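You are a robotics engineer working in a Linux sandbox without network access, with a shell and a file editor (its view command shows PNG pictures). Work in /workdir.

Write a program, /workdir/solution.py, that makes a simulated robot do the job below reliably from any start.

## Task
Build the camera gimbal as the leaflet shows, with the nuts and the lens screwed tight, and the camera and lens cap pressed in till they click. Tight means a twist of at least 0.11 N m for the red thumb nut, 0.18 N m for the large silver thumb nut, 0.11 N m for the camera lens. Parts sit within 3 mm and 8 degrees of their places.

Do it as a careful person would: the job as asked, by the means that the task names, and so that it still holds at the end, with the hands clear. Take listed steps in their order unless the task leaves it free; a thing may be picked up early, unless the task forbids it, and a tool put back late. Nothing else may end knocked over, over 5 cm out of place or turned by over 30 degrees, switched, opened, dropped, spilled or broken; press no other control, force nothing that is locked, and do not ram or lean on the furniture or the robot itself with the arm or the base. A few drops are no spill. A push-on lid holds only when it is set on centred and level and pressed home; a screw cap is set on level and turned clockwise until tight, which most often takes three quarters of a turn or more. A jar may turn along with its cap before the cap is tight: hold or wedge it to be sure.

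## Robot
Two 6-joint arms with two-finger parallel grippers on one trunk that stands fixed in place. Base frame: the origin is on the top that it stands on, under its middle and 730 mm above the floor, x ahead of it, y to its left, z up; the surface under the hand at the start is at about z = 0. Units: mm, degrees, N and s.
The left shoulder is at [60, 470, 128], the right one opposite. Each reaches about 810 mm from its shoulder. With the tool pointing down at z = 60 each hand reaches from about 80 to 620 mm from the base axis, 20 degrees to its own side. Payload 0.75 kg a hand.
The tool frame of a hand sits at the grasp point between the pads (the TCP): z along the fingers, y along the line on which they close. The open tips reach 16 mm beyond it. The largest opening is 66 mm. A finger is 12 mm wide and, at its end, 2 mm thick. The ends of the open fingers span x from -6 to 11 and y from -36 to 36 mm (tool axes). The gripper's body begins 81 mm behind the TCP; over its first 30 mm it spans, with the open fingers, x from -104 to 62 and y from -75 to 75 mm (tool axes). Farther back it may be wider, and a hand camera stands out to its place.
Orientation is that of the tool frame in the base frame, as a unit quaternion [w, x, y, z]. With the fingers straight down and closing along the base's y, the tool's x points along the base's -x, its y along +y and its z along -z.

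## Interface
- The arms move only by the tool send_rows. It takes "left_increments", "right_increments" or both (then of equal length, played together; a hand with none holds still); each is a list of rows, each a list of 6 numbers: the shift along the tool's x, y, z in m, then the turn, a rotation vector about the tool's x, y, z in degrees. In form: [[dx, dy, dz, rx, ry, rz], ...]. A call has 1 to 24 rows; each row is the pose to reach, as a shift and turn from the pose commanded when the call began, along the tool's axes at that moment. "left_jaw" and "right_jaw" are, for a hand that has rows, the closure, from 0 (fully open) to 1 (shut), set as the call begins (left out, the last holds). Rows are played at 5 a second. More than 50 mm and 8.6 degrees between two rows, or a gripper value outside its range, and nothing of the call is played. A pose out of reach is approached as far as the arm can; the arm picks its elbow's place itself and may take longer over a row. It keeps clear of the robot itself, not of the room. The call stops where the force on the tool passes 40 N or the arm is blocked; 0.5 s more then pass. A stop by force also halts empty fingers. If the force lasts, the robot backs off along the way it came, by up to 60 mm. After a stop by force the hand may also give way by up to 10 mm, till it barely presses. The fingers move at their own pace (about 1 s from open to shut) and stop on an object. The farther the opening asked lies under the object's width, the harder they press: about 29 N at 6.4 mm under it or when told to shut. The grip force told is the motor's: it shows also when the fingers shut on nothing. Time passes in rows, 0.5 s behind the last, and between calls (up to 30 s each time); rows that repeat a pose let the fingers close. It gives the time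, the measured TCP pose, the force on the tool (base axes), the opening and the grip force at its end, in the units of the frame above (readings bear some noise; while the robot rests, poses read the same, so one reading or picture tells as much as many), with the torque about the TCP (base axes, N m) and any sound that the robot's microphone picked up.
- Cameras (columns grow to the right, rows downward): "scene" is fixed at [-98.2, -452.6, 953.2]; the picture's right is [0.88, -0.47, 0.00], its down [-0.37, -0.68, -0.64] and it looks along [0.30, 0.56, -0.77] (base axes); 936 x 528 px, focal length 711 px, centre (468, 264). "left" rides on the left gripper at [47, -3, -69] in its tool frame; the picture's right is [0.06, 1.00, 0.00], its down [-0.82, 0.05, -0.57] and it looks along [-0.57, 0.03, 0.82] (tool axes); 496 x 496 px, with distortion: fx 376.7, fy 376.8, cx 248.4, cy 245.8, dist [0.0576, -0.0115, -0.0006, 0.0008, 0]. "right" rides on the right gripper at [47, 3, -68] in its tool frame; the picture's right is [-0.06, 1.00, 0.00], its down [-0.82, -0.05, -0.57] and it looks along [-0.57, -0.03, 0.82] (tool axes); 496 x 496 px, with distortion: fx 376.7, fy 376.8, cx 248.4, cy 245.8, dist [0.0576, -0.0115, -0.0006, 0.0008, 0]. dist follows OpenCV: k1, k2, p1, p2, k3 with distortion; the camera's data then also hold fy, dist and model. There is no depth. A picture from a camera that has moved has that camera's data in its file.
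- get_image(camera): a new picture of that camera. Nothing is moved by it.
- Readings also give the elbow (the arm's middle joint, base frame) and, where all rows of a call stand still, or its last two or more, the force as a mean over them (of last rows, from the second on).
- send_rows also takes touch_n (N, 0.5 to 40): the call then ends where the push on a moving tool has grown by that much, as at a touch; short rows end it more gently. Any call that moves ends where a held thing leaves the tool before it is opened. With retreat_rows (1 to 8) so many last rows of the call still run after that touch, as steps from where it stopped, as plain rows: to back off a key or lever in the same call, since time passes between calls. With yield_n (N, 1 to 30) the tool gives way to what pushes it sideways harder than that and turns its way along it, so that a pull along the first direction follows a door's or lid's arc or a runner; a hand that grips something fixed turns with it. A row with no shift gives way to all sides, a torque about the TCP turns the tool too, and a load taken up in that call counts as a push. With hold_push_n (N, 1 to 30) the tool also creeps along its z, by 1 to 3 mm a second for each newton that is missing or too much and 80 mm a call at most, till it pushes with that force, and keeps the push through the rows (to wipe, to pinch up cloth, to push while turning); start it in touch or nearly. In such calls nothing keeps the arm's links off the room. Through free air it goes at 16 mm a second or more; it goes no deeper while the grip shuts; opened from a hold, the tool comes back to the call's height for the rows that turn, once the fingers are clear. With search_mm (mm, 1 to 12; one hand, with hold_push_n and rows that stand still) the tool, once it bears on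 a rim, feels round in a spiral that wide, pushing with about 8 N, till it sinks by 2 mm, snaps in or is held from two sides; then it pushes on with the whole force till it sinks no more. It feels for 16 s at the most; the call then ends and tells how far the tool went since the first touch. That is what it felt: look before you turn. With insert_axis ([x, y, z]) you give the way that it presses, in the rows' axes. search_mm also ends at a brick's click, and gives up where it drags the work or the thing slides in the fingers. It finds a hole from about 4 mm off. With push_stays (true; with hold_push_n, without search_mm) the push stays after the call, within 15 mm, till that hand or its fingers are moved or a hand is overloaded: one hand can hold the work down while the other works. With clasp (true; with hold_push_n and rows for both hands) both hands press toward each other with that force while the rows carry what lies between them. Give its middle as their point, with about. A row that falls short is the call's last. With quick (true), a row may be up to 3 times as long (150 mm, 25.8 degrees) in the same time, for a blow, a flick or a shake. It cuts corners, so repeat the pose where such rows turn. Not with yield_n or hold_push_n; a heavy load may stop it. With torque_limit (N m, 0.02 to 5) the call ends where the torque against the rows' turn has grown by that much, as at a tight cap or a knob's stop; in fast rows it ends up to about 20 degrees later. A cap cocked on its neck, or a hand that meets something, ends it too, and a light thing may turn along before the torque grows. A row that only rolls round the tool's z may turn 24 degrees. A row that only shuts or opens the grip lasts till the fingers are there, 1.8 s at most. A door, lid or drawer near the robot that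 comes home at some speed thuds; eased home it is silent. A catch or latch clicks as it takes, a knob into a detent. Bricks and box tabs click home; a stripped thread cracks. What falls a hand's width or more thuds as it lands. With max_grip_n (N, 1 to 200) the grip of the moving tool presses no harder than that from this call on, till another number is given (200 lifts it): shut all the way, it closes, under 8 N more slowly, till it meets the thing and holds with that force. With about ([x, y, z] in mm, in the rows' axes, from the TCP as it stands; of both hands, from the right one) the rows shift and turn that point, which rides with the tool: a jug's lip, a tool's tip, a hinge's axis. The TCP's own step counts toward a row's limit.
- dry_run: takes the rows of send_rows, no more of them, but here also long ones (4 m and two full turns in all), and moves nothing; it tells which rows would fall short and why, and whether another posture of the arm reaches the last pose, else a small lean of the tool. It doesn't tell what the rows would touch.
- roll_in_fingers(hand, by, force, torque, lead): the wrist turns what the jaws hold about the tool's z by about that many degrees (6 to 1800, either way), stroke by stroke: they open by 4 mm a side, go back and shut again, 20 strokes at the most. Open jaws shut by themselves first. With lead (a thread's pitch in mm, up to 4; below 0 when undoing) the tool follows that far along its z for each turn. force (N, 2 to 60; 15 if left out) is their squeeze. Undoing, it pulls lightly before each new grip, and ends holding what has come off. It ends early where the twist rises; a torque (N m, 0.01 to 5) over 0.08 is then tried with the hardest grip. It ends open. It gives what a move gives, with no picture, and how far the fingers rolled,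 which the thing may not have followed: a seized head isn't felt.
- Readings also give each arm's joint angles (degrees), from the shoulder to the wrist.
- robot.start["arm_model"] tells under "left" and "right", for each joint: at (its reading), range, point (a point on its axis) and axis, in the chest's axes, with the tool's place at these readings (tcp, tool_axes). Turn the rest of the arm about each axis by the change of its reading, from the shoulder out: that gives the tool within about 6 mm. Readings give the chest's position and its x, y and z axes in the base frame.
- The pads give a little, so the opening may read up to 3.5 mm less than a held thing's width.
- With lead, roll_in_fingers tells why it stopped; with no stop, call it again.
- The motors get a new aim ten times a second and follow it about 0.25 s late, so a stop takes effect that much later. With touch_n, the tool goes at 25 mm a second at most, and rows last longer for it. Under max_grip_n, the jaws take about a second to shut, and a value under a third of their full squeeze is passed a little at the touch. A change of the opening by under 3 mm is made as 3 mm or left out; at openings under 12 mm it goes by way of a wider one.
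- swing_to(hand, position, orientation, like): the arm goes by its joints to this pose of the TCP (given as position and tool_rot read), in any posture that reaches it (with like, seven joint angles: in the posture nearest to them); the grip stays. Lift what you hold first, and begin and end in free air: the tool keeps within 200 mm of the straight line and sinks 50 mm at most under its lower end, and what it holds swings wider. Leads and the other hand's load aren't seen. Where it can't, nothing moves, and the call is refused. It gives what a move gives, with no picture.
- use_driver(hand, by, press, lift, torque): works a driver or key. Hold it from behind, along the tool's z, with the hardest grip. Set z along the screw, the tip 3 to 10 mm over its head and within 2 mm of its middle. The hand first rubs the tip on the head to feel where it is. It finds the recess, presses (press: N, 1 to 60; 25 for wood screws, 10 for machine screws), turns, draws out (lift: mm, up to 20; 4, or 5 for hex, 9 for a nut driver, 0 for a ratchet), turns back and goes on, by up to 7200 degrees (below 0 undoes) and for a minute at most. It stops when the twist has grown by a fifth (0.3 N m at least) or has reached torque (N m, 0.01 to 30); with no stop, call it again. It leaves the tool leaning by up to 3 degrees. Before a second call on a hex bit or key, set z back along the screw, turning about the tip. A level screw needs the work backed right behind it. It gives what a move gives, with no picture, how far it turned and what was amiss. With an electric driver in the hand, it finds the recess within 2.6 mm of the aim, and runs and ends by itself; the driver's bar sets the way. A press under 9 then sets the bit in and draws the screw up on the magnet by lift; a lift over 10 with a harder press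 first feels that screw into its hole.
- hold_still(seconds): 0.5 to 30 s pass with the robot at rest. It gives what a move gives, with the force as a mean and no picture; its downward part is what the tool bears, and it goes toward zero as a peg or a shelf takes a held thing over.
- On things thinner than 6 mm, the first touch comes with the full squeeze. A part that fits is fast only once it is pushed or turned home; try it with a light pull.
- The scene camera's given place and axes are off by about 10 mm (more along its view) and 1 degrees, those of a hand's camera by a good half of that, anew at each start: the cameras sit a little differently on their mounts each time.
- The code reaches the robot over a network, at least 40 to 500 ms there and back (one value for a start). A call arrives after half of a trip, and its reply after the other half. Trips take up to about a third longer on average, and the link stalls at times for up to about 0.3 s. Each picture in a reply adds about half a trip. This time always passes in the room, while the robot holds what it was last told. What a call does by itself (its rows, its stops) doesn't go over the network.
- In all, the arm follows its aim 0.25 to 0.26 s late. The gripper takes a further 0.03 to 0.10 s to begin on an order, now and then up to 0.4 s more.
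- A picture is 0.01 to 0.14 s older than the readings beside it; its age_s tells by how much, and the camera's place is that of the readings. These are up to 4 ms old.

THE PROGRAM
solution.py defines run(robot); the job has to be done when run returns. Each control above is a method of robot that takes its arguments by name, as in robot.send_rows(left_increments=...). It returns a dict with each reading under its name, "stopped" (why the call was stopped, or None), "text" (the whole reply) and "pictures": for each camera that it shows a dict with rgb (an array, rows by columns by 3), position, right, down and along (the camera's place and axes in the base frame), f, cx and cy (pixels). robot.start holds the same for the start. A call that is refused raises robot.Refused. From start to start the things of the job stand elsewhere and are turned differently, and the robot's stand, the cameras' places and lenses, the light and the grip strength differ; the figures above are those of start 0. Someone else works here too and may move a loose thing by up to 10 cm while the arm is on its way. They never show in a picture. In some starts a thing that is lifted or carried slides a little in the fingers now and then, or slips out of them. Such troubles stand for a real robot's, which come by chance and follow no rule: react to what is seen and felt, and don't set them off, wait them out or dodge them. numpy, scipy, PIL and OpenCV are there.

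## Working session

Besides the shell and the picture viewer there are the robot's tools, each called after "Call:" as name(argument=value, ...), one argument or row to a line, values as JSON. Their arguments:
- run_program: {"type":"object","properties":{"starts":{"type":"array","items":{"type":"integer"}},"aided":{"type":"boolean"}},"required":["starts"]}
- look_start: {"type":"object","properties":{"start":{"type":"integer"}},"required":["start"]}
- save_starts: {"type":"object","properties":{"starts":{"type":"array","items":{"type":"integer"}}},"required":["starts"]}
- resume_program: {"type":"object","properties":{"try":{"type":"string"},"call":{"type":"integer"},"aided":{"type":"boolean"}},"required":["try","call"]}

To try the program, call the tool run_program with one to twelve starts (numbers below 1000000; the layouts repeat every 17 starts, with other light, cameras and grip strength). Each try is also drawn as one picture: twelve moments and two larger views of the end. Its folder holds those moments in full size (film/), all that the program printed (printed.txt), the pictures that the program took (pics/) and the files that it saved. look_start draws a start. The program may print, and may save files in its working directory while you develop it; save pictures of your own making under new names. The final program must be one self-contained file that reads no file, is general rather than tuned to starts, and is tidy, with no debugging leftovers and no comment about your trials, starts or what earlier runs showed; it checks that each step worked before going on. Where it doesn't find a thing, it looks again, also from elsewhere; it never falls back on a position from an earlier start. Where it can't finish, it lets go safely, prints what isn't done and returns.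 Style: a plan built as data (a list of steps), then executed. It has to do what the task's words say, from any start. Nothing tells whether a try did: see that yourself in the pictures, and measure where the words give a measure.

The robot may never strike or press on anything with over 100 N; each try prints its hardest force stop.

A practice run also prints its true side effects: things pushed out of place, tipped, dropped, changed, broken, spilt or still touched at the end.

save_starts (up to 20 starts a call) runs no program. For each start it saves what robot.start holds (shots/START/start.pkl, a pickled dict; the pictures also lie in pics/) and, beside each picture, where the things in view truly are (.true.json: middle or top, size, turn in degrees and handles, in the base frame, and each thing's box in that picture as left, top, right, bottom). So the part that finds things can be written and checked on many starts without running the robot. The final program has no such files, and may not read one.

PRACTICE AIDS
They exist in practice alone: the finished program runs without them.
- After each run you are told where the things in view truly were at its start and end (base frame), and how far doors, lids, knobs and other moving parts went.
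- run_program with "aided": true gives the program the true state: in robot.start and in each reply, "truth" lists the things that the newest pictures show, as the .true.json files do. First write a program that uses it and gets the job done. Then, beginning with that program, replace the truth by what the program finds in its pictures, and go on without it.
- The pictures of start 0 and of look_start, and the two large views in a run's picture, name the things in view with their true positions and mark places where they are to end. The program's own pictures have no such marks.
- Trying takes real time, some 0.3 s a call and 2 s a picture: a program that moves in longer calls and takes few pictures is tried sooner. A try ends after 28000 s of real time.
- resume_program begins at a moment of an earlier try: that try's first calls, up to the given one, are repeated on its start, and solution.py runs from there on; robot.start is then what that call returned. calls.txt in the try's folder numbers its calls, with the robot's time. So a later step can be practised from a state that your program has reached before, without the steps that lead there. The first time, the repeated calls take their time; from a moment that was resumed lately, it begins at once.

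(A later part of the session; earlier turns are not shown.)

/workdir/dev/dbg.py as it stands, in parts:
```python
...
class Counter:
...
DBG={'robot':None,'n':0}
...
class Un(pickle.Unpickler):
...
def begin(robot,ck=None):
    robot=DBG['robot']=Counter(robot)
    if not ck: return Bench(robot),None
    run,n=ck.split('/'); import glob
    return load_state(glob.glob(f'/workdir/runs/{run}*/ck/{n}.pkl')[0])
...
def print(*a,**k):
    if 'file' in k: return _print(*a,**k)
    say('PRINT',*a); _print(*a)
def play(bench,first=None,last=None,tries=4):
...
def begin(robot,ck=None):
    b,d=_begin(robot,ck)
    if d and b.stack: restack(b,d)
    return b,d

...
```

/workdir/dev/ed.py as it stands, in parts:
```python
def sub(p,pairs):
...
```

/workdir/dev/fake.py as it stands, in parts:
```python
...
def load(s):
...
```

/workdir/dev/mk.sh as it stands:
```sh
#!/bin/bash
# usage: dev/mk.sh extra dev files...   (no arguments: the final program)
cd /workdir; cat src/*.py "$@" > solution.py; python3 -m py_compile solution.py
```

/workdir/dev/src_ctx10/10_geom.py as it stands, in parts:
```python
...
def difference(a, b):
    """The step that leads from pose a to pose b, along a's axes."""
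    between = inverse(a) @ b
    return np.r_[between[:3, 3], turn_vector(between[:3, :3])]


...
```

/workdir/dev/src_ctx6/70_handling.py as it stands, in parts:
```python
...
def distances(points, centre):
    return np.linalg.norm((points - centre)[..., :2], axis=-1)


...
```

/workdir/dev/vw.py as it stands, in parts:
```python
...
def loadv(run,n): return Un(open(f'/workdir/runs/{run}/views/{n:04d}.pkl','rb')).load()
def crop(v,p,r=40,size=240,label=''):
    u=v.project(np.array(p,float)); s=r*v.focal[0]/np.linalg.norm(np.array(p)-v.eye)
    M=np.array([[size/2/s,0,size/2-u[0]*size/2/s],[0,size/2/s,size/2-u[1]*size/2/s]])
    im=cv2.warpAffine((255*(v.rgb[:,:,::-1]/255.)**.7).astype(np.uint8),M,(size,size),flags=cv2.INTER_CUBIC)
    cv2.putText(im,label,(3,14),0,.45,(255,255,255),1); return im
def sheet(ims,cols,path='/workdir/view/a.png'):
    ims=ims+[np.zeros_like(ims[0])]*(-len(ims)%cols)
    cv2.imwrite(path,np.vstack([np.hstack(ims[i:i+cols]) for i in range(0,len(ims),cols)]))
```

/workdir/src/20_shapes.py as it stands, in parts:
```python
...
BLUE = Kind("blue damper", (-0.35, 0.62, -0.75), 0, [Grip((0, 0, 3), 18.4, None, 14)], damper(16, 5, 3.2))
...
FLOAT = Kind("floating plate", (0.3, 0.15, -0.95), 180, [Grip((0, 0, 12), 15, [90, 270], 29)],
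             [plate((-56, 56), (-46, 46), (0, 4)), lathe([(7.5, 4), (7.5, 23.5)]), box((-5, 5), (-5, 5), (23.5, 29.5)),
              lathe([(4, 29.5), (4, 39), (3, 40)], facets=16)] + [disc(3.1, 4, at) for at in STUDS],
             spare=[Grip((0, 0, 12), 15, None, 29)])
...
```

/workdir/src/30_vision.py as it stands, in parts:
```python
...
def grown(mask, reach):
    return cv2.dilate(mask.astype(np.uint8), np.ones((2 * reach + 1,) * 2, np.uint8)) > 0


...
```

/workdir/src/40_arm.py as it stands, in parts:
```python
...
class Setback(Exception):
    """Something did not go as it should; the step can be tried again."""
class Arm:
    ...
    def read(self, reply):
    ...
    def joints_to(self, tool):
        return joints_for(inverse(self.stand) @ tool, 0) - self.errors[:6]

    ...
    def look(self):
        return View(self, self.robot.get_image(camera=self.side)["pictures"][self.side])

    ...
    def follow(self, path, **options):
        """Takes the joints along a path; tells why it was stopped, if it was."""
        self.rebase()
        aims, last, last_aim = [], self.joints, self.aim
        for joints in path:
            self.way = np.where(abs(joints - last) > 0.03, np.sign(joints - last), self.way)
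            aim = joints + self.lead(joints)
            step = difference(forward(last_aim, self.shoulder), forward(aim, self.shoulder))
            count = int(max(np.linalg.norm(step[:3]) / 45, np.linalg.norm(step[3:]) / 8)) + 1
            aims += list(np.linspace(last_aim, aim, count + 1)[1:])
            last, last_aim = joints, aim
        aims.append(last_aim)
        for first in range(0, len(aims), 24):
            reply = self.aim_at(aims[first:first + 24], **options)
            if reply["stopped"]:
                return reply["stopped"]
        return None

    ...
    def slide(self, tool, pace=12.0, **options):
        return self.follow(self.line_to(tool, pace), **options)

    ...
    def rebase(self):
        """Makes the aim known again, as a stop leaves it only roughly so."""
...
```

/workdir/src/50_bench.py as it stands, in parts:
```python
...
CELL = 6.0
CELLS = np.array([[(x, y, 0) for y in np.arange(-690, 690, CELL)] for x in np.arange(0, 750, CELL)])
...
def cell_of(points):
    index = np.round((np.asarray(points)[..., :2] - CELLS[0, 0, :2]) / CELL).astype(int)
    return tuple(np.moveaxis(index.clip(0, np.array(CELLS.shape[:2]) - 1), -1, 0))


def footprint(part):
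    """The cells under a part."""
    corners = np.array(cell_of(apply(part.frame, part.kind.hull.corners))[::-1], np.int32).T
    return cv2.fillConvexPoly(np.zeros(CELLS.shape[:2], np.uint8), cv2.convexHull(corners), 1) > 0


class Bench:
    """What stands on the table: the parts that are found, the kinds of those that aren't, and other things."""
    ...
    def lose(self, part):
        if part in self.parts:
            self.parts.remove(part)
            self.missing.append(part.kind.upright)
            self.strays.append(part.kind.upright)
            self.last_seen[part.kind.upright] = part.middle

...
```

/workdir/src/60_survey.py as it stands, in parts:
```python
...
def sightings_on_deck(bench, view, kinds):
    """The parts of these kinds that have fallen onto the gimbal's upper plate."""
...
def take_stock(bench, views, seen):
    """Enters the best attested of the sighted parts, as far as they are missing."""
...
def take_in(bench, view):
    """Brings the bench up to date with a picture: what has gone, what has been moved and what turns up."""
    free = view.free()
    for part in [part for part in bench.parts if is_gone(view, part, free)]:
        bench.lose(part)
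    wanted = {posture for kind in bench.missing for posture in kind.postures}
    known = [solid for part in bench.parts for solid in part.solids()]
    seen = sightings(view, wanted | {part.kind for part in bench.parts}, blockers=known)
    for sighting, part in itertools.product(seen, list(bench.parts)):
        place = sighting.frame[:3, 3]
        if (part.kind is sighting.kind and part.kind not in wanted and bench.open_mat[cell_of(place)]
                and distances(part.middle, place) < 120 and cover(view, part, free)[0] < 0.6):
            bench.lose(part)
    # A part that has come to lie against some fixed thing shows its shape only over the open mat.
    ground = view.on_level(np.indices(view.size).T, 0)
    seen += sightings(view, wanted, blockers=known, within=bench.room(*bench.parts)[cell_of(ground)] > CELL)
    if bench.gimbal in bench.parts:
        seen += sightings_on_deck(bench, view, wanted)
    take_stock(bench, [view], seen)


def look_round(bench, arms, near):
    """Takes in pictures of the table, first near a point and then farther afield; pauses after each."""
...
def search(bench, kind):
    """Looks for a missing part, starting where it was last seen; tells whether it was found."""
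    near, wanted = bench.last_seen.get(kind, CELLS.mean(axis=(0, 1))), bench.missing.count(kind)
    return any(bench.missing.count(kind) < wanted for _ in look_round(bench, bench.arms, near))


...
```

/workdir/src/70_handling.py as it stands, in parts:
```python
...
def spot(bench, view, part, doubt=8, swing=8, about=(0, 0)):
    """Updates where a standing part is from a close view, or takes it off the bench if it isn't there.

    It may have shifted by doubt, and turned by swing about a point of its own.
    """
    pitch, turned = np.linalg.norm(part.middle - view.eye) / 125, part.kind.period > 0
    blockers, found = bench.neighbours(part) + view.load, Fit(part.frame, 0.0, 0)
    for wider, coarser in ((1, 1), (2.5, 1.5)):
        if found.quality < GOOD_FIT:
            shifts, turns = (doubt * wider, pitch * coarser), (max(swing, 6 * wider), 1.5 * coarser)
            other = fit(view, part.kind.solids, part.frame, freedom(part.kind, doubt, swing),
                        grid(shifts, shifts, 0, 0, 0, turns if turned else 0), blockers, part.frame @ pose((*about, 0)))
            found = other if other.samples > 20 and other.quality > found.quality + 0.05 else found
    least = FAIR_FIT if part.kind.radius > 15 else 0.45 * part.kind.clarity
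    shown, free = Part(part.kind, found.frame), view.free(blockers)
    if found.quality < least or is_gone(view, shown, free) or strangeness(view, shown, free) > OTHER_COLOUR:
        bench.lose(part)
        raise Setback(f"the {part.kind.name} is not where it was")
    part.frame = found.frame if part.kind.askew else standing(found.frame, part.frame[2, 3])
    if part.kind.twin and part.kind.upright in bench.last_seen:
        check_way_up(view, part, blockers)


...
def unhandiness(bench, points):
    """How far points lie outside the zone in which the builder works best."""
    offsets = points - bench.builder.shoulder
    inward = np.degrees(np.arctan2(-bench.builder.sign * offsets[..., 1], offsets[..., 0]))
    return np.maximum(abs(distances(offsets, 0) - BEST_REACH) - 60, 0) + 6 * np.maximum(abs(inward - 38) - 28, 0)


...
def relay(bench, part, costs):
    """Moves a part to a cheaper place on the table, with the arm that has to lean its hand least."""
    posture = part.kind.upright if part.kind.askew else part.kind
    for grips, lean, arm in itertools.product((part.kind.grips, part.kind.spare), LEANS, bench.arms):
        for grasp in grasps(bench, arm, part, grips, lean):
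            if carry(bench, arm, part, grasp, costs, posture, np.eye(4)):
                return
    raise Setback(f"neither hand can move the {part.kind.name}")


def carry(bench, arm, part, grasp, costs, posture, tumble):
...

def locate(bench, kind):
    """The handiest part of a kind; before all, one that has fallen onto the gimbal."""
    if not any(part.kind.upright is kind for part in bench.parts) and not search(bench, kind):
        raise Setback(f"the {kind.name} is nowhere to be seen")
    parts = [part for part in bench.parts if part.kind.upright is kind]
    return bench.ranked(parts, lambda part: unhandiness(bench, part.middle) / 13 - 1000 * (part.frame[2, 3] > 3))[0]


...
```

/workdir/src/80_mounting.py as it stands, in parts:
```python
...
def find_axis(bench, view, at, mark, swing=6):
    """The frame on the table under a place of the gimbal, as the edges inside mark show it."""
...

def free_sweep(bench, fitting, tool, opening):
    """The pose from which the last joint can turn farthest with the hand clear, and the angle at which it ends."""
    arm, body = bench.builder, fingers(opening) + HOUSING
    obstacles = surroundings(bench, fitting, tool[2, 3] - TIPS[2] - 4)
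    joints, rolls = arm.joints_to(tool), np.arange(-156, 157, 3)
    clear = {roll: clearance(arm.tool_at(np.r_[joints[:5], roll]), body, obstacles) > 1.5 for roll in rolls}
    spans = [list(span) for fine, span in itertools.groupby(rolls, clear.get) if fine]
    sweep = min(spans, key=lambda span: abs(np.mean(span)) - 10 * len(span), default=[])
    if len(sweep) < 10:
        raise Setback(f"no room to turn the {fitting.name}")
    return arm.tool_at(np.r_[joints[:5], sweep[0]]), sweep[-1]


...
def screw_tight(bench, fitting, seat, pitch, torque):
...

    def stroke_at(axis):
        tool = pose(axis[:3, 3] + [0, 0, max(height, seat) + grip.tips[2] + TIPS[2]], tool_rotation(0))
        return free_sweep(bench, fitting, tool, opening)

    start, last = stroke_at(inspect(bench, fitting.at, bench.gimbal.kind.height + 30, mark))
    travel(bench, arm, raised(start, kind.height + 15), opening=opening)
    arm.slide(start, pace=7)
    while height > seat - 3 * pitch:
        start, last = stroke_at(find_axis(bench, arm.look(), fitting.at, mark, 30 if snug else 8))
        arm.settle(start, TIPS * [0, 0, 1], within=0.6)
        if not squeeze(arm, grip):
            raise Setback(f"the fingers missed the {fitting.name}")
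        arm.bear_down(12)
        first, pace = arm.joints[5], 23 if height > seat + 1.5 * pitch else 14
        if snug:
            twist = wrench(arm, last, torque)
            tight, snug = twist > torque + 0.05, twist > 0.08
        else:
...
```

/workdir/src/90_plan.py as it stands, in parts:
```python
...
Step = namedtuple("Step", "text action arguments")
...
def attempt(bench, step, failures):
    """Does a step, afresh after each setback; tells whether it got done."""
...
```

View /workdir/view/a.png

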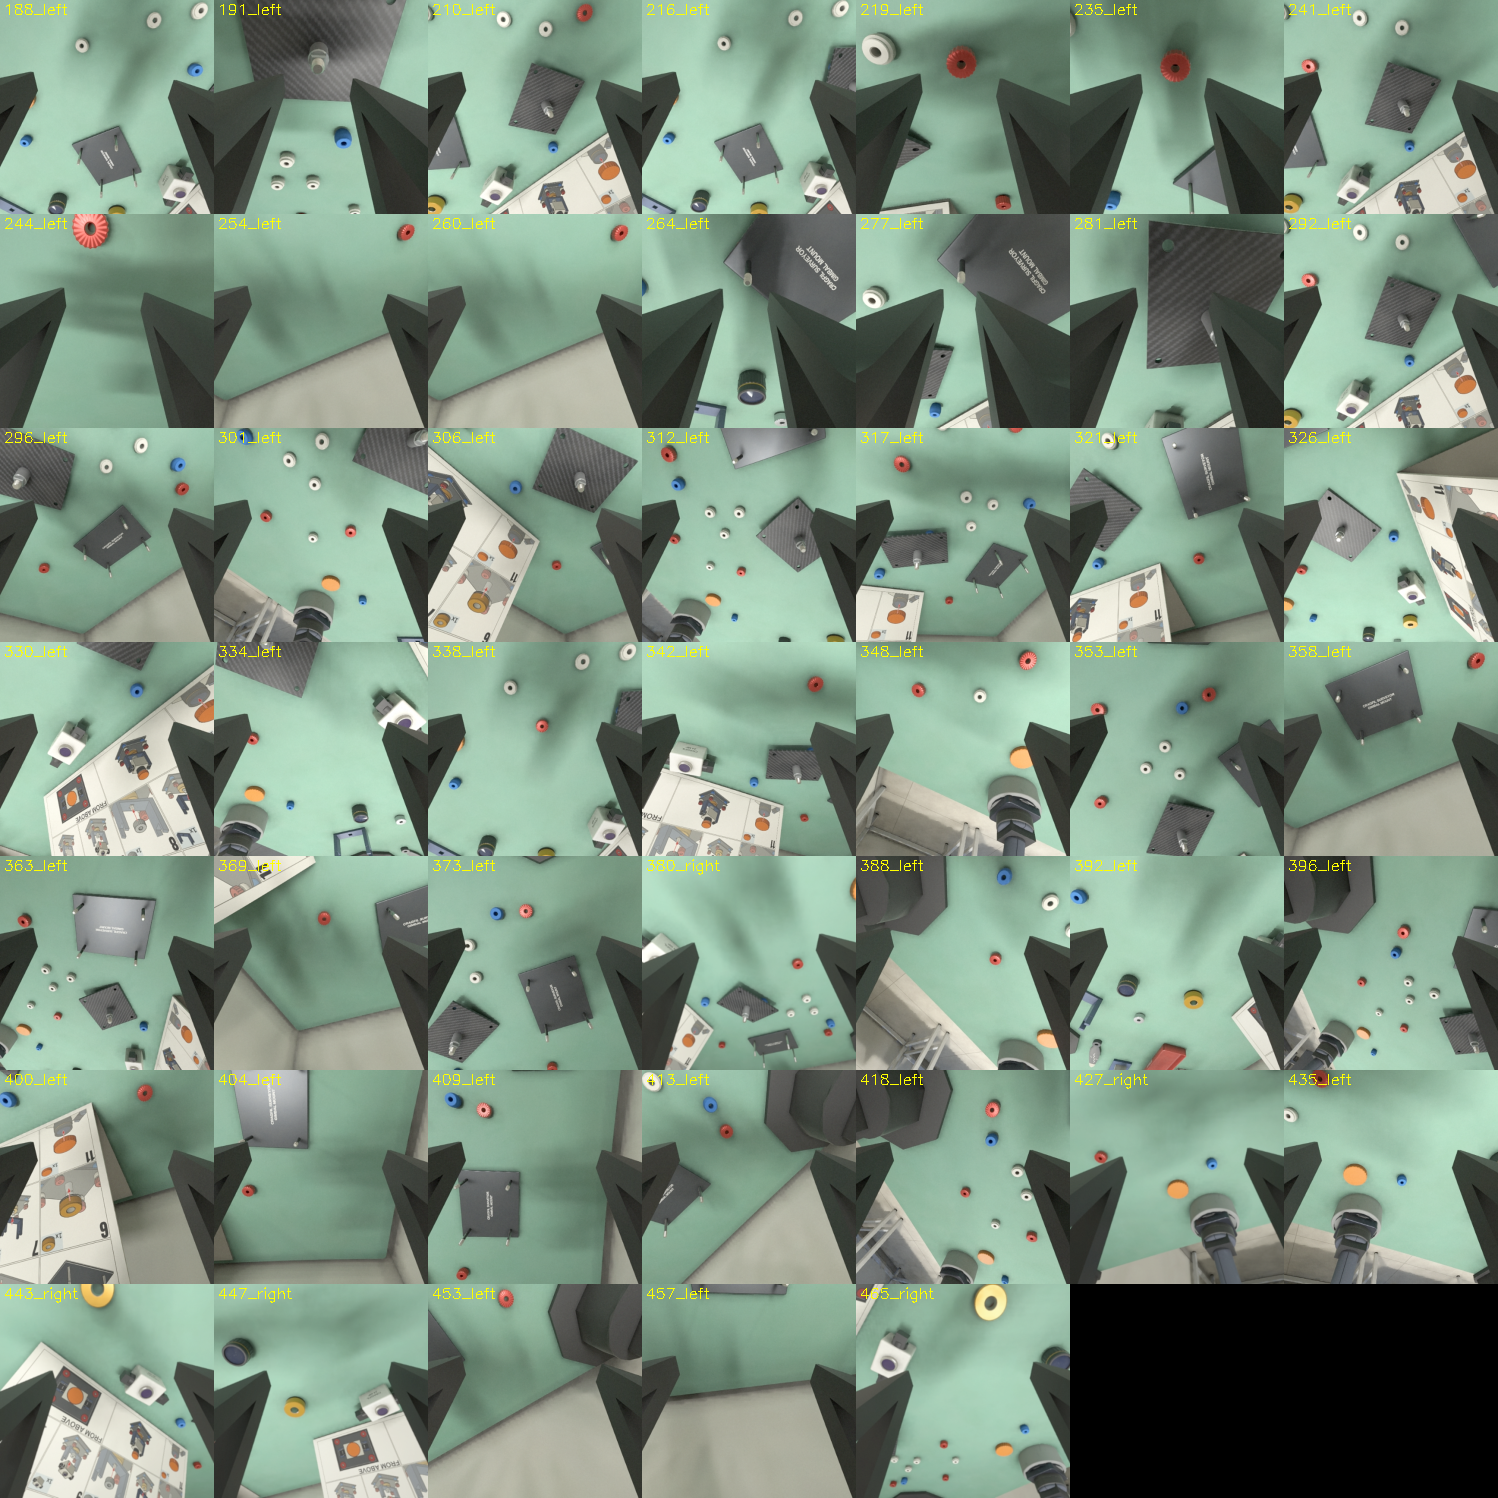

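```bash
cd /workdir && cp -r src dev/src_ctx11 && cat > /tmp/ed1.py <<'EOF'
import sys; sys.path.insert(0,'dev')
from ed import sub
sub('src/70_handling.py',[
('''                return
    raise Setback(f"neither hand can move the {part.kind.name}")
''','''                return
    bench.lose(part)
    raise Setback(f"neither hand can move the {part.kind.name}")
'''),
('''def locate(bench, kind):
    """The handiest part of a kind; before all, one that has fallen onto the gimbal."""
    if not any(part.kind.upright is kind for part in bench.parts) and not search(bench, kind):
''','''def uncover(bench, kind):
    """Moves the larger parts that may lie on a missing one: those that are propped or where it was last seen."""
    for part in [part for part in bench.parts if part is not bench.gimbal and part.kind.radius > kind.radius]:
        if part.kind.askew or kind in bench.last_seen and grown(footprint(part), 1)[cell_of(bench.last_seen[kind])]:
            clear = distances(CELLS, part.middle) > 2 * part.kind.radius + 30
            relay(bench, part, np.where(clear, unhandiness(bench, CELLS), math.inf))


def locate(bench, kind):
    """The handiest part of a kind; before all, one that has fallen onto the gimbal."""
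    if not any(part.kind.upright is kind for part in bench.parts) and not search(bench, kind):
        uncover(bench, kind)
'''),
])
sub('src/80_mounting.py',[
('''def free_sweep(bench, fitting, tool, opening):
    """The pose from which the last joint can turn farthest with the hand clear, and the angle at which it ends."""
''','''def free_sweep(bench, fitting, tool, opening, near):
    """The pose from which the last joint, near some angle, can turn far with the hand clear; and where that ends."""
'''),
('''abs(np.mean(span)) - 10 * len(span)''','''abs(np.mean(span) - near) - 10 * len(span)'''),
('''    def stroke_at(axis):
''','''    def stroke_at(axis, near=0):
'''),
('''        return free_sweep(bench, fitting, tool, opening)
''','''        return free_sweep(bench, fitting, tool, opening, near)
'''),
('''        start, last = stroke_at(find_axis(bench, arm.look(), fitting.at, mark, 30 if snug else 8))
''','''        axis = find_axis(bench, arm.look(), fitting.at, mark, 30 if snug else 8)
        start, last = stroke_at(axis, (arm.joints[5] + last) / 2)
'''),
])
sub('src/40_arm.py',[
('''        self.rebase()
        goal, trim = self.joints_to(tool), np.zeros(6)
''','''        if np.linalg.norm(difference(self.tool, tool)[3:]) > 5:
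            self.slide(tool)
        self.rebase()
        goal, trim = self.joints_to(tool), np.zeros(6)
'''),
])
EOF
python3 /tmp/ed1.py && awk 'length>120' src/*.py; cat dev/e29.py; cat dev/e28.py; ls shots | head -30
```

```text
def run(robot):
    bench,done=begin(robot,None); DBG['bench']=bench
    play(bench,None,{101:'put on the floating plate',107:'put on the yoke'}.get(START),8)
def refetch(bench,kind):
    for bench.setbacks in range(4):
        try: fetch(bench,kind); print('fetched',kind.name); free_hands(bench); round_up(bench); return
        except Setback as e: print(e); free_hands(bench); round_up(bench)
    print('NOT fetched',kind.name)
def topple(bench):
    global grasp_pose
    part=locate(bench,CAMERA); side=CAMERA.postures[2]; arm=bench.builder
    g=Grasp(side.grips[0],0,-42); hold_s=inverse(grasp_pose(np.eye(4),g)); hold_u=hold_s@laid_down(CAMERA,rot_y(90)@rot_z(90))
    tips=apply(inverse(laid_down(CAMERA,rot_y(90)@rot_z(90))),g.grip.tips); gp=grasp_pose
    fetch(bench,CAMERA); obs=bench.obstacles(part); room=bench.room(part)
    pts=CELLS[room>75]; pts=pts[np.argsort(unhandiness(bench,pts)-room[room>75]/3)][:300:6]
    F=[pose(p,rot_z(y)) for p in pts for y in range(0,360,20)]
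    put_down(bench,arm,bench.ranked(F,lambda f:awkwardness(arm,f@inverse(arm.hold),40,60,obs)+min(awkwardness(arm,f@pose(rotation=rot_z(y))@inverse(hold_u),40,66,obs) for y in (0,180))))
    for arm in bench.arms:
        for yaw in (0,180):
            f=part.frame@pose(rotation=rot_z(yaw)); t=f@inverse(hold_u)
            say('topple',arm.side,yaw,awkwardness(arm,t,40,66,bench.obstacles(part)))
            if awkwardness(arm,t,40,66,bench.obstacles(part))<math.inf:
                make_way_for(bench,arm)
                if route(bench,arm,backed(t,40),[t]):
                    part.frame=f; grasp_pose=lambda fr,gr:fr@inverse(hold_u)
                    try: pick_up(bench,arm,part,Grasp(g.grip._replace(tips=tips),0,48))
                    finally: grasp_pose=gp
                    part.kind=side; arm.hold=arm.hold@inverse(laid_down(CAMERA,rot_y(90)@rot_z(90)))
                    put_down(bench,arm,free_places(bench,arm,unhandiness(bench,CELLS)/3-bench.room(part)))
                    print('toppled'); bench.lose(part); free_hands(bench); round_up(bench); return
    print('could not topple')
def run(robot):
    bench,done=begin(robot,None); DBG['bench']=bench
    if START not in (55,56): return play(bench,None,None,8)
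    play(bench,None,'find the parts')
    for _ in range(2):
        try: bench.setbacks=0; topple(bench); refetch(bench,CAMERA)
        except Setback as e: print('test',e); free_hands(bench); round_up(bench)
        except Exception: print(traceback.format_exc()[-700:])
    dump()
0
1
10
11
12
13
14
15
16
2
3
4
5
6
7
8
9
```

Call:
save_starts(
  starts=[121],
)

```text
shots/121: start.pkl, pics/000_scene.true.json, pics/000_right.true.json, pics/000_left.true.json
```

```bash
cd /workdir && sed -n 196,212p runs/057_start121/calls.txt | tr '\n' ';' && cat > dev/e30.py <<'EOF'
def run(robot):
    now=robot.start; robot=DBG['robot']=Counter(robot)
    robot.start=pickle.load(open('/workdir/shots/121/start.pkl','rb'))
    bench=DBG['bench']=Bench(robot)
    for arm in bench.arms: arm.read(now); arm.aim=arm.joints
    play(bench,None,'put on the floating plate',8)
EOF
dev/mk.sh dev/dbg.py dev/e30.py
```

```text
196 339.6 s send_rows;197 341.3 s send_rows;198 343.5 s send_rows;199 345.4 s send_rows;200 345.7 s get_image;201 346.2 s dry_run;202 346.6 s dry_run;203 346.9 s dry_run;204 350.0 s send_rows;205 350.2 s get_image;206 350.8 s dry_run;207 354.0 s send_rows;208 354.2 s get_image;209 355.5 s send_rows;210 356.9 s send_rows;211 357.8 s swing_to;212 360.1 s send_rows;
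```

Call:
resume_program(
  try="057_start121",
  call=199,
)

```text
start 121: the program ran to its end; ended at 5180 s after 3331 calls; force stops 0; side effects: none; picture: runs/059_start121/film.png
truly, at the start (base frame, mm): gimbal mounting plate middle [279.0, -20.0, 24.0], turned 140.0 degrees; tall blue damper middle [438.0, 136.0, 8.0], turned -17.0 degrees; short white damper middle [224.0, 280.0, 6.0], turned 76.0 degrees; tall blue damper middle [321.0, 200.0, 8.0], turned -145.0 degrees; short white damper middle [229.0, 230.0, 6.0], turned -54.0 degrees; tall blue damper middle [199.0, 343.0, 8.0], turned 150.0 degrees; short white damper middle [152.0, 159.0, 6.0], turned -164.0 degrees; tall blue damper middle [120.0, -43.0, 8.0], turned 146.0 degrees; short white damper middle [277.0, 264.0, 6.0], turned 49.0 degrees; floating plate middle [412.0, 230.0, 20.0], turned -90.0 degrees; pan motor middle [369.0, -160.0, 10.0], turned 167.0 degrees; gimbal yoke middle [139.0, -254.0, 33.0], turned 160.0 degrees; red thumb nut middle [114.0, 248.0, 6.0], turned 34.0 degrees; red thumb nut middle [299.0, 313.0, 6.0], turned -94.0 degrees; red thumb nut middle [502.0, 312.0, 6.0], turned 95.0 degrees; red thumb nut middle [302.0, 421.0, 6.0], turned -18.0 degrees
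truly, at the end (base frame, mm): gimbal mounting plate middle [366.0, 379.0, 24.0], turned -163.0 degrees; tall blue damper middle [311.0, 400.0, 14.0], turned 51.0 degrees; short white damper middle [224.0, 280.0, 6.0], turned 76.0 degrees; short white damper middle [229.0, 230.0, 6.0], turned -54.0 degrees; tall blue damper middle [331.0, 331.0, 14.0], turned -61.0 degrees; short white damper middle [152.0, 159.0, 6.0], turned -164.0 degrees; tall blue damper middle [419.0, 357.0, 14.0], turned 11.0 degrees; short white damper middle [277.0, 264.0, 6.0], turned 49.0 degrees; floating plate middle [361.0, 190.0, 30.0], turned -65.0 degrees; pan motor middle [369.0, -160.0, 10.0], turned 167.0 degrees; gimbal yoke middle [139.0, -254.0, 33.0], turned 160.0 degrees; red thumb nut middle [114.0, 248.0, 6.0], turned 34.0 degrees; red thumb nut middle [129.0, 90.0, 6.0], turned -178.0 degrees; red thumb nut middle [502.0, 312.0, 6.0], turned 95.0 degrees; red thumb nut middle [243.0, 141.0, 6.0], turned -84.0 degrees; large silver thumb nut middle [283.0, -280.0, 7.0], turned -91.0 degrees
put on the blue damper 3: the blue damper has shifted in the fingers
put on the blue damper 4: neither hand can move the blue damper
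put on the blue damper 4: the blue damper is nowhere to be seen
put on the blue damper 4: the blue damper is nowhere to be seen
put on the blue damper 4: neither hand can move the blue damper
put on the blue damper 4: the blue damper is nowhere to be seen
put on the blue damper 4: the blue damper is nowhere to be seen
put on the blue damper 4: the blue damper is nowhere to be seen
put on the blue damper 4: neither hand can move the blue damper
GAVE UP put on the blue damper 4
```

```bash
cd /workdir && grep -n "parts \[\|found\|PRINT\|search done" runs/059_start121/log.txt | cut -c1-700 | head -50; ls runs/059_start121/views | wc -l; cat dev/vw.py
```

```text
8:[156 618s]   found red thumb nut [126.  89.   6.] yaw 0 true []
9:[542 1194s]  search done blue damper False 393
10:[542 1194s]  parts [('pan motor', 366, -161), ('white damper', 225, 230), ('lens', 226, -177), ('silver thumb nut', 281, -280), ('white damper', 273, 263), ('blue damper', 434, 136), ('white damper', 148, 158), ('mounting plate', 276, -20), ('red thumb nut', 498, 312), ('blue damper', 117, -43), ('white damper', 220, 279), ('blue damper', 195, 342), ('red thumb nut', 298, 421), ('red thumb nut', 110, 248), ('lens cap', 88, 39), ('camera', 421, -5), ('yoke', 137, -254), ('floating plate', 354, 188), ('red thumb nut', 126, 89)] missing ['blue damper']
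92:[731 1523s] PRINT put on the blue damper 3: the blue damper has shifted in the fingers
96:[750 1549s]   found blue damper [420. 281.   8.] yaw -0 true []
97:[750 1549s]  search done blue damper True 4
116:[993 1904s]   found blue damper/1 [ 322. -534.    9.] yaw 80 true []
117:[993 1904s]  search done blue damper True 217
118:[993 1904s] PRINT put on the blue damper 4: neither hand can move the blue damper
119:[1294 2318s]  search done blue damper False 297
120:[1587 2704s]  search done blue damper False 293
121:[1587 2704s] PRINT put on the blue damper 4: the blue damper is nowhere to be seen
122:[1897 3140s]  search done blue damper False 306
123:[1897 3140s] PRINT put on the blue damper 4: the blue damper is nowhere to be seen
124:[2005 3295s]   found blue damper/1 [ 323. -534.    9.] yaw 81 true []
125:[2005 3295s]  search done blue damper True 104
126:[2005 3295s] PRINT put on the blue damper 4: neither hand can move the blue damper
127:[2318 3741s]  search done blue damper False 309
128:[2630 4205s]  search done blue damper False 312
129:[2630 4205s] PRINT put on the blue damper 4: the blue damper is nowhere to be seen
130:[2938 4622s]  search done blue damper False 304
131:[2938 4622s] PRINT put on the blue damper 4: the blue damper is nowhere to be seen
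132:[3248 5064s]  search done blue damper False 306
133:[3248 5064s] PRINT put on the blue damper 4: the blue damper is nowhere to be seen
134:[3331 5180s]   found blue damper/1 [ 323. -535.    9.] yaw 82 true []
135:[3331 5180s]  search done blue damper True 79
136:[3331 5180s] PRINT put on the blue damper 4: neither hand can move the blue damper
137:[3331 5180s] PRINT GAVE UP put on the blue damper 4
621
# loads kept views: from vw import *; v,truth,tag,parts=loadv('043_start13',463)
import glob,os,sys,pickle
exec(''.join(open(f).read() for f in sorted(glob.glob('/workdir/src/*.py'))))
np.set_printoptions(suppress=True,precision=2,linewidth=220); cv2.setNumThreads(1)
def pname(k): return k.name+('/%d'%k.upright.postures.index(k) if k is not k.upright and k in k.upright.postures else '')
KINDS={pname(p):p for k in KIT for p in k.postures}
class R: Refused=ZeroDivisionError
class Un(pickle.Unpickler):
    def persistent_load(s,k): return R if k=='robot' else BASE.grips if k=='grips' else globals()[k[6:]] if k.startswith('class ') else KINDS[k]
    def find_class(s,m,n): return globals()[n] if n in('Bench','Arm','Part','Kind','Solid','Grip','View') else super().find_class(m,n)
def loadv(run,n): return Un(open(f'/workdir/runs/{run}/views/{n:04d}.pkl','rb')).load()
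def crop(v,p,r=40,size=240,label=''):
    u=v.project(np.array(p,float)); s=r*v.focal[0]/np.linalg.norm(np.array(p)-v.eye)
    M=np.array([[size/2/s,0,size/2-u[0]*size/2/s],[0,size/2/s,size/2-u[1]*size/2/s]])
    im=cv2.warpAffine((255*(v.rgb[:,:,::-1]/255.)**.7).astype(np.uint8),M,(size,size),flags=cv2.INTER_CUBIC)
    cv2.putText(im,label,(3,14),0,.45,(255,255,255),1); return im
def sheet(ims,cols,path='/workdir/view/a.png'):
    ims=ims+[np.zeros_like(ims[0])]*(-len(ims)%cols)
    cv2.imwrite(path,np.vstack([np.hstack(ims[i:i+cols]) for i in range(0,len(ims),cols)]))
```

```bash
cd /workdir && cat > dev/t52.py <<'EOF'
from vw import *
ims=[]
for n in (993,2005,3331):
    v,truth,tag,parts=loadv('059_start121',n)
    ims+=[cv2.resize((255*(v.rgb[:,:,::-1]/255.)**.7).astype(np.uint8),(400,400)),crop(v,(322,-534,9),60,400,str(n))]
sheet(ims,4)
EOF
python3 dev/t52.py
```

```text
(no output)
```

View /workdir/view/a.png

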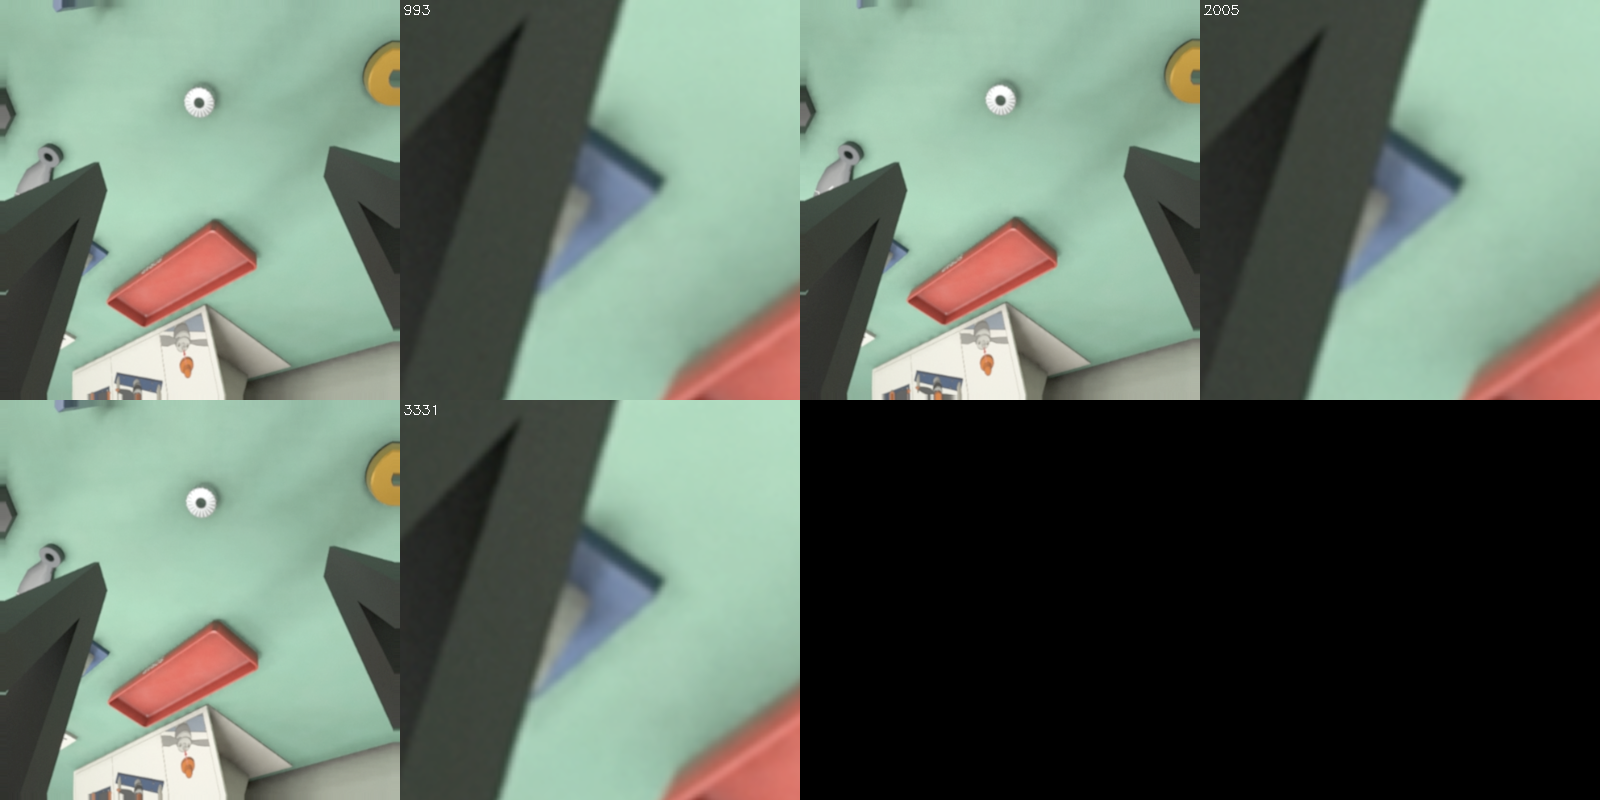

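```bash
cd /workdir && cat > /tmp/ed2.py <<'EOF'
import sys; sys.path.insert(0,'dev')
from ed import sub
sub('src/70_handling.py',[
('''    """Moves the larger parts that may lie on a missing one: those that are propped or where it was last seen."""
    for part in [part for part in bench.parts if part is not bench.gimbal and part.kind.radius > kind.radius]:
        if part.kind.askew or kind in bench.last_seen and grown(footprint(part), 1)[cell_of(bench.last_seen[kind])]:
''','''    """Moves the larger parts that have gone astray before, as one of them may have fallen onto a missing part."""
    for part in [part for part in bench.parts if part is not bench.gimbal]:
        if part.kind.upright in bench.last_seen and part.kind.upright.radius > kind.radius:
'''),
])
sub('src/60_survey.py',[
('''        seen += sightings_on_deck(bench, view, wanted)
    take_stock(bench, [view], seen)
''','''        seen += sightings_on_deck(bench, view, wanted)
    # What stood there before a part went astray is not that part.
    take_stock(bench, [view], [sighting for sighting in seen if sighting.kind.upright not in bench.last_seen
                               or distances(bench.clutter, sighting.frame[:3, 3]).min(initial=CELL) > 0.75 * CELL])
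'''),
])
EOF
python3 /tmp/ed2.py && awk 'length>120' src/*.py; grep CHECKPOINT runs/059_start121/log.txt; grep -n " 1[56][0-9][0-9]\.[0-9] s" runs/059_start121/calls.txt | awk -F: '{print $2}' | sed -n 20,75p | tr '\n' ';'
```

```text
[542 1194s] CHECKPOINT find the parts cpu 69
[594 1283s] CHECKPOINT set out the mounting plate cpu 71
[650 1377s] CHECKPOINT put on the blue damper 1 cpu 73
[689 1446s] CHECKPOINT put on the blue damper 2 cpu 74
[776 1598s] CHECKPOINT put on the blue damper 3 cpu 78
936 1531.8 s send_rows;937 1533.8 s send_rows;938 1535.6 s send_rows;939 1537.3 s send_rows;940 1539.0 s send_rows;941 1541.2 s send_rows;942 1543.2 s send_rows;943 1543.4 s get_image;944 1544.7 s send_rows;945 1545.9 s send_rows;946 1546.1 s dry_run;947 1546.4 s dry_run;948 1549.3 s send_rows;949 1549.5 s get_image;950 1550.8 s dry_run;951 1551.1 s dry_run;952 1554.2 s send_rows;953 1554.4 s get_image;954 1557.2 s send_rows;955 1558.9 s send_rows;956 1560.6 s send_rows;957 1562.3 s send_rows;958 1564.5 s send_rows;959 1566.0 s send_rows;960 1566.5 s dry_run;961 1570.8 s send_rows;962 1571.0 s get_image;963 1573.6 s send_rows;964 1575.3 s send_rows;965 1577.0 s send_rows;966 1578.8 s send_rows;967 1580.5 s send_rows;968 1586.0 s send_rows;969 1587.8 s send_rows;970 1589.9 s send_rows;971 1591.6 s send_rows;972 1593.4 s send_rows;973 1595.5 s send_rows;974 1597.7 s send_rows;975 1597.9 s get_image;976 1598.5 s dry_run;977 1598.7 s dry_run;978 1600.8 s send_rows;979 1601.0 s get_image;980 1601.8 s dry_run;981 1602.0 s dry_run;982 1605.3 s send_rows;983 1605.6 s get_image;984 1606.5 s dry_run;985 1606.9 s dry_run;986 1612.4 s send_rows;987 1616.0 s send_rows;988 1616.2 s get_image;989 1617.7 s dry_run;990 1618.1 s dry_run;991 1623.4 s send_rows;
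```

```bash
cd /workdir && cat > dev/e31.py <<'EOF'
def run(robot):
    bench,done=begin(robot,'059_start121/776'); DBG['bench']=bench
    bench.last_seen[FLOAT]=np.array([400.,220,20])
    play(bench,done,'put on the white damper 1',8)
EOF
dev/mk.sh dev/dbg.py dev/e31.py
```

```text
(no output)
```

Call:
resume_program(
  try="059_start121",
  call=975,
)

```text
start 121: the program ran to its end; ended at 1810 s after 128 calls; force stops 0; side effects: none; picture: runs/060_start121/film.png
truly, at the start (base frame, mm): gimbal mounting plate middle [279.0, -20.0, 24.0], turned 140.0 degrees; tall blue damper middle [438.0, 136.0, 8.0], turned -17.0 degrees; short white damper middle [224.0, 280.0, 6.0], turned 76.0 degrees; tall blue damper middle [321.0, 200.0, 8.0], turned -145.0 degrees; short white damper middle [229.0, 230.0, 6.0], turned -54.0 degrees; tall blue damper middle [199.0, 343.0, 8.0], turned 150.0 degrees; short white damper middle [152.0, 159.0, 6.0], turned -164.0 degrees; tall blue damper middle [120.0, -43.0, 8.0], turned 146.0 degrees; short white damper middle [277.0, 264.0, 6.0], turned 49.0 degrees; floating plate middle [412.0, 230.0, 20.0], turned -90.0 degrees; pan motor middle [369.0, -160.0, 10.0], turned 167.0 degrees; gimbal yoke middle [139.0, -254.0, 33.0], turned 160.0 degrees; red thumb nut middle [114.0, 248.0, 6.0], turned 34.0 degrees; red thumb nut middle [299.0, 313.0, 6.0], turned -94.0 degrees; red thumb nut middle [502.0, 312.0, 6.0], turned 95.0 degrees; red thumb nut middle [302.0, 421.0, 6.0], turned -18.0 degrees
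truly, at the end (base frame, mm): gimbal mounting plate middle [360.0, 381.0, 24.0], turned -162.0 degrees; short white damper middle [224.0, 280.0, 6.0], turned 76.0 degrees; tall blue damper middle [321.0, 200.0, 8.0], turned -145.0 degrees; short white damper middle [328.0, 333.0, 32.0], turned -26.0 degrees; tall blue damper middle [327.0, 333.0, 14.0], turned -62.0 degrees; short white damper middle [152.0, 159.0, 6.0], turned -164.0 degrees; short white damper middle [277.0, 264.0, 6.0], turned 49.0 degrees; floating plate middle [360.0, 381.0, 42.0], turned 18.0 degrees; pan motor middle [369.0, -160.0, 10.0], turned 167.0 degrees; gimbal yoke middle [139.0, -254.0, 33.0], turned 160.0 degrees; red thumb nut middle [114.0, 248.0, 6.0], turned 34.0 degrees; red thumb nut middle [129.0, 90.0, 6.0], turned -178.0 degrees; red thumb nut middle [502.0, 312.0, 6.0], turned 95.0 degrees; red thumb nut middle [243.0, 141.0, 6.0], turned -78.0 degrees; large silver thumb nut middle [283.0, -280.0, 7.0], turned -91.0 degrees; survey camera middle [425.0, -5.0, 22.0], turned 99.0 degrees
put on the floating plate: the floating plate is not where it was
```

```bash
cd /workdir && cut -c1-220 runs/060_start121/log.txt | head -60
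```

```text
[776 1595s] STEP put on the blue damper 4
[780 1598s]   found blue damper [437. 336.   8.] yaw 0 true []
[780 1598s]  search done blue damper True 4
[784 1602s]   fit spot q 0.91 n 97 at [436.02 336.04   0.  ] moved [-0.53 -0.35  0.  ] [ 0. -0. -0.]
[790 1614s]   settle 5 None
[792 1618s]  picked blue damper by left lean 0 at [436. 336.] tcp [437.3  336.23  48.18] tilt 0.4 q6 29 w 16.2 Fz -3.4 Mz -0.03 part [436.34 337.3   28.31]
[795 1621s]   HOLD blue damper q 0.71 [-0.   0.  -0.3 -0.8  1.  -0. ] w 16.2 est [395.5 425.9  87.2] true []
[795 1621s]   fit check_hold q 0.71 n 81 at [395.78 425.74  79.22] moved [ 0.28 -0.11  0.  ] [ 0.  0. -0.]
[795 1621s]   fit check_hold q 0.71 n 81 at [395.46 425.95  79.45] moved [-0.04  0.1   0.23] [ 1.   0.8 -0. ]
[795 1621s]   fit spot q 0.41 n 211 at [388.66 429.86  -0.  ] moved [-6.22  3.47 -0.  ] [0.  0.  2.3]
[795 1621s]   fit spot q 0.40 n 180 at [388.96 429.8    0.  ] moved [-5.92  3.4   0.  ] [ 0.  -0.   6.5]
[795 1621s]   fit find_axis q 0.57 n 46 at [388.94 429.82   0.  ] moved [ 0.28 -0.04  0.  ] [0. 0. 0.]
[799 1629s]   settle 3 None
[800 1631s]   dip 5.0 went 4.8 tcp [390.07 429.64  65.04] tilt 0.6 q6 2 w 16.2 Fz 0.7 Mz 0.05 part [388.86 429.81  45.17]
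[801 1633s]   dip 2.2 went 2.1 tcp [389.97 429.74  62.97] tilt 1.0 q6 2 w 16.2 Fz 0.1 Mz 0.0 part [388.64 429.92  43.12]
[804 1638s]   feel_down True 2 tcp [389.68 430.02  25.58] tilt 0.6 q6 2 w 17.1 Fz 5.97 Mz -0.02 part [388.47 430.21   5.72]
[807 1643s]   fit spot q 0.67 n 180 at [388.03 430.18   0.  ] moved [-0.63  0.32  0.  ] [ 0. -0. -1.]
[807 1643s]   fit confirm q 0.83 n 77 at [387.89 430.43   6.48] moved [-0.14  0.25  0.48] [-0. -0.  0.]
[807 1643s] CHECKPOINT put on the blue damper 4 cpu 3
[807 1643s] STEP put on the floating plate
[810 1645s]   fit spot q 0.65 n 497 at [356.88 381.16  -0.  ] moved [ 1.43 -0.54 -0.  ] [0.  0.  1.1]
[810 1645s]   fit find_axis q 0.61 n 84 at [357.18 381.26  -0.  ] moved [ 0.3  0.1 -0. ] [ 0.   0.  -0.2]
[814 1649s]   fit spot q 0.22 n 209 at [354.59 189.04  -0.  ] moved [ 0.62  0.64 -0.  ] [-0.  -0.  -0.2]
[814 1649s]   fit spot q 0.25 n 251 at [363.67 191.35  -0.  ] moved [ 9.69  2.96 -0.  ] [-0.  -0.  -2.4]
[814 1649s] PRINT put on the floating plate: the floating plate is not where it was
[824 1661s]   found floating plate/1 [358. 190.  29.] yaw 115 true []
[824 1661s]  search done floating plate True 4
[827 1684s]   fit spot q 0.64 n 497 at [356.8  380.93  -0.  ] moved [-0.08 -0.23 -0.  ] [-0.  0.  0.]
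[827 1684s]   fit find_axis q 0.63 n 84 at [357.09 381.07  -0.  ] moved [ 0.29  0.14 -0.  ] [ 0.   0.  -0.2]
[835 1692s]   fit spot q 0.77 n 220 at [354.19 188.55  11.16] moved [ 0.42 -0.04  1.64] [-0.3  0.1  0. ]
[837 1698s]   settle 1 None
[839 1701s]  picked floating plate by left lean 0 at [354. 189.] tcp [359.66 191.54  65.23] tilt 11.7 q6 23 w 13.6 Fz -3.6 Mz -0.01 part [353.62 190.86  37.94]
[846 1711s]   feel_down True 3 tcp [238.62  -5.49  27.55] tilt 0.6 q6 3 w 13.6 Fz 9.91 Mz 0.03 part [238.28  -4.26  -0.37]
[849 1716s]   fit spot q 0.76 n 196 at [238.29  -4.22  -0.  ] moved [ 0.    0.04 -0.  ] [ 0.   0.  -0.2]
[849 1716s]  put down
[853 1720s]   fit spot q 0.81 n 211 at [238.13  -4.2   -0.  ] moved [-0.16  0.03 -0.  ] [ 0.  -0.  -0.6]
[855 1726s]   settle 1 None
[857 1730s]  picked floating plate by left lean 0 at [238.  -4.] tcp [234.76  -3.54  54.23] tilt 0.5 q6 99 w 13.6 Fz -3.7 Mz 0.0 part [237.69  -2.83  25.42]
[860 1734s]   HOLD floating plate q 0.65 [-0.3  0.1  0.3 -0.1 -0.1 -0. ] w 13.6 est [357.  381.4  90.3] true []
[860 1734s]   fit check_hold q 0.63 n 111 at [356.99 381.23  70.29] moved [ 0.07 -0.14 -0.01] [ 0.  -0.   0.3]
[860 1734s]   fit check_hold q 0.65 n 112 at [357.12 381.08  69.98] moved [ 0.2  -0.3  -0.32] [-0.1 -0.2  0. ]
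[867 1746s]   settle 6 None
[868 1748s]   dip 4.8 went 4.2 tcp [357.81 378.6   74.41] tilt 0.5 q6 53 w 13.6 Fz 2.0 Mz 0.03 part [356.74 381.34  45.6 ]
[869 1750s]   dip 2.2 went 1.7 tcp [357.51 378.6   72.73] tilt 0.8 q6 53 w 13.6 Fz 1.6 Mz 0.04 part [356.3  381.36  43.93]
[873 1757s]   feel_down True 3 tcp [357.69 378.37  50.81] tilt 0.6 q6 53 w 13.6 Fz 6.28 Mz 0.01 part [356.58 381.07  22.  ]
[876 1761s]   fit spot q 0.56 n 215 at [356.15 381.34  -0.  ] moved [-0.65  0.41 -0.  ] [ 0.   0.  -0.7]
[876 1761s]   fit confirm q 0.56 n 193 at [356.11 381.49  21.93] moved [-0.04  0.14 -0.07] [0. 0. 0.]
[876 1761s] CHECKPOINT put on the floating plate cpu 25
[876 1761s] STEP put on the white damper 1
[880 1766s]   fit spot q 0.88 n 98 at [225.62 230.37   0.  ] moved [0.33 0.81 0.  ] [-0. -0.  0.]
[882 1770s]   settle 1 None
[884 1774s]  picked white damper by left lean 0 at [226. 230.] tcp [225.68 229.77  48.66] tilt 0.2 q6 -1 w 16.2 Fz -3.5 Mz 0.0 part [225.01 230.79  29.3 ]
[887 1777s]   HOLD white damper q 0.71 [-0.2  0.1  0.5 -1.   0.3 -0. ] w 16.2 est [322.  332.5  84.4] true []
[887 1777s]   fit check_hold q 0.70 n 76 at [321.95 332.5   78.43] moved [-0.07  0.03 -0.  ] [ 0. -0. -0.]
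[887 1777s]   fit check_hold q 0.71 n 76 at [322.26 332.53  77.88] moved [ 0.24  0.06 -0.55] [ 1.  -0.2 -0. ]
[887 1777s]   fit spot q 0.65 n 245 at [324.73 332.59  -0.  ] moved [ 0.78 -0.02 -0.  ] [ 0. -0.  0.]
[887 1777s]   fit find_axis q 0.67 n 25 at [325.06 332.25   0.  ] moved [ 0.33 -0.34  0.  ] [0. 0. 0.]
[893 1788s]   settle 5 None
[894 1790s]   dip 3.4 went 2.1 tcp [325.67 331.88  65.74] tilt 0.2 q6 -1 w 16.2 Fz 2.3 Mz -0.01 part [324.61 332.38  46.38]
[895 1792s]   dip 2.2 went 0.3 tcp [325.76 331.88  65.44] tilt 0.2 q6 -1 w 16.2 Fz 5.5 Mz -0.01 part [324.71 332.38  46.08]
```

```bash
cd /workdir && cat > dev/t53.py <<'EOF'
from vw import *
for n in (993,2005,3331):
    b=Un(open('/workdir/runs/059_start121/ck/776.pkl','rb')).load()[1]
    v,truth,tag,parts=loadv('059_start121',n)
    v.arm.mat=b.arms[1].mat
    print(list(k.name for k in b.last_seen),[k.name for k in b.missing],distances(b.clutter,np.array([322,-534,0])).min())
    take_in(b,v); print(n,[k.name for k in b.missing])
    print('parts near clutter',[(p.kind.name,round(distances(b.clutter,p.middle).min())) for p in b.parts if distances(b.clutter,p.middle).min()<40])
EOF
python3 dev/t53.py
cat > dev/e31.py <<'EOF'
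def run(robot):
    now=robot.start
    bench,done=begin(robot,'059_start121/542'); DBG['bench']=bench
    for arm in bench.arms: arm.read(now); arm.aim=arm.joints; arm.adrift=True
    bench.last_seen[FLOAT]=np.array([400.,220,20]); bench.last_seen[BLUE]=np.array([321.,200,8])
    def step(bench):
        if BLUE in bench.missing: uncover(bench,BLUE)
        print('search',search(bench,BLUE))
    print(attempt(bench,Step('uncover',step,[]),(Setback,)))
EOF
dev/mk.sh dev/dbg.py dev/e31.py
```

```text
['red thumb nut', 'blue damper'] ['blue damper'] 2.0
993 ['blue damper']
parts near clutter []
['red thumb nut', 'blue damper'] ['blue damper'] 2.0
2005 ['blue damper']
parts near clutter []
['red thumb nut', 'blue damper'] ['blue damper'] 2.0
3331 ['blue damper']
parts near clutter []
```

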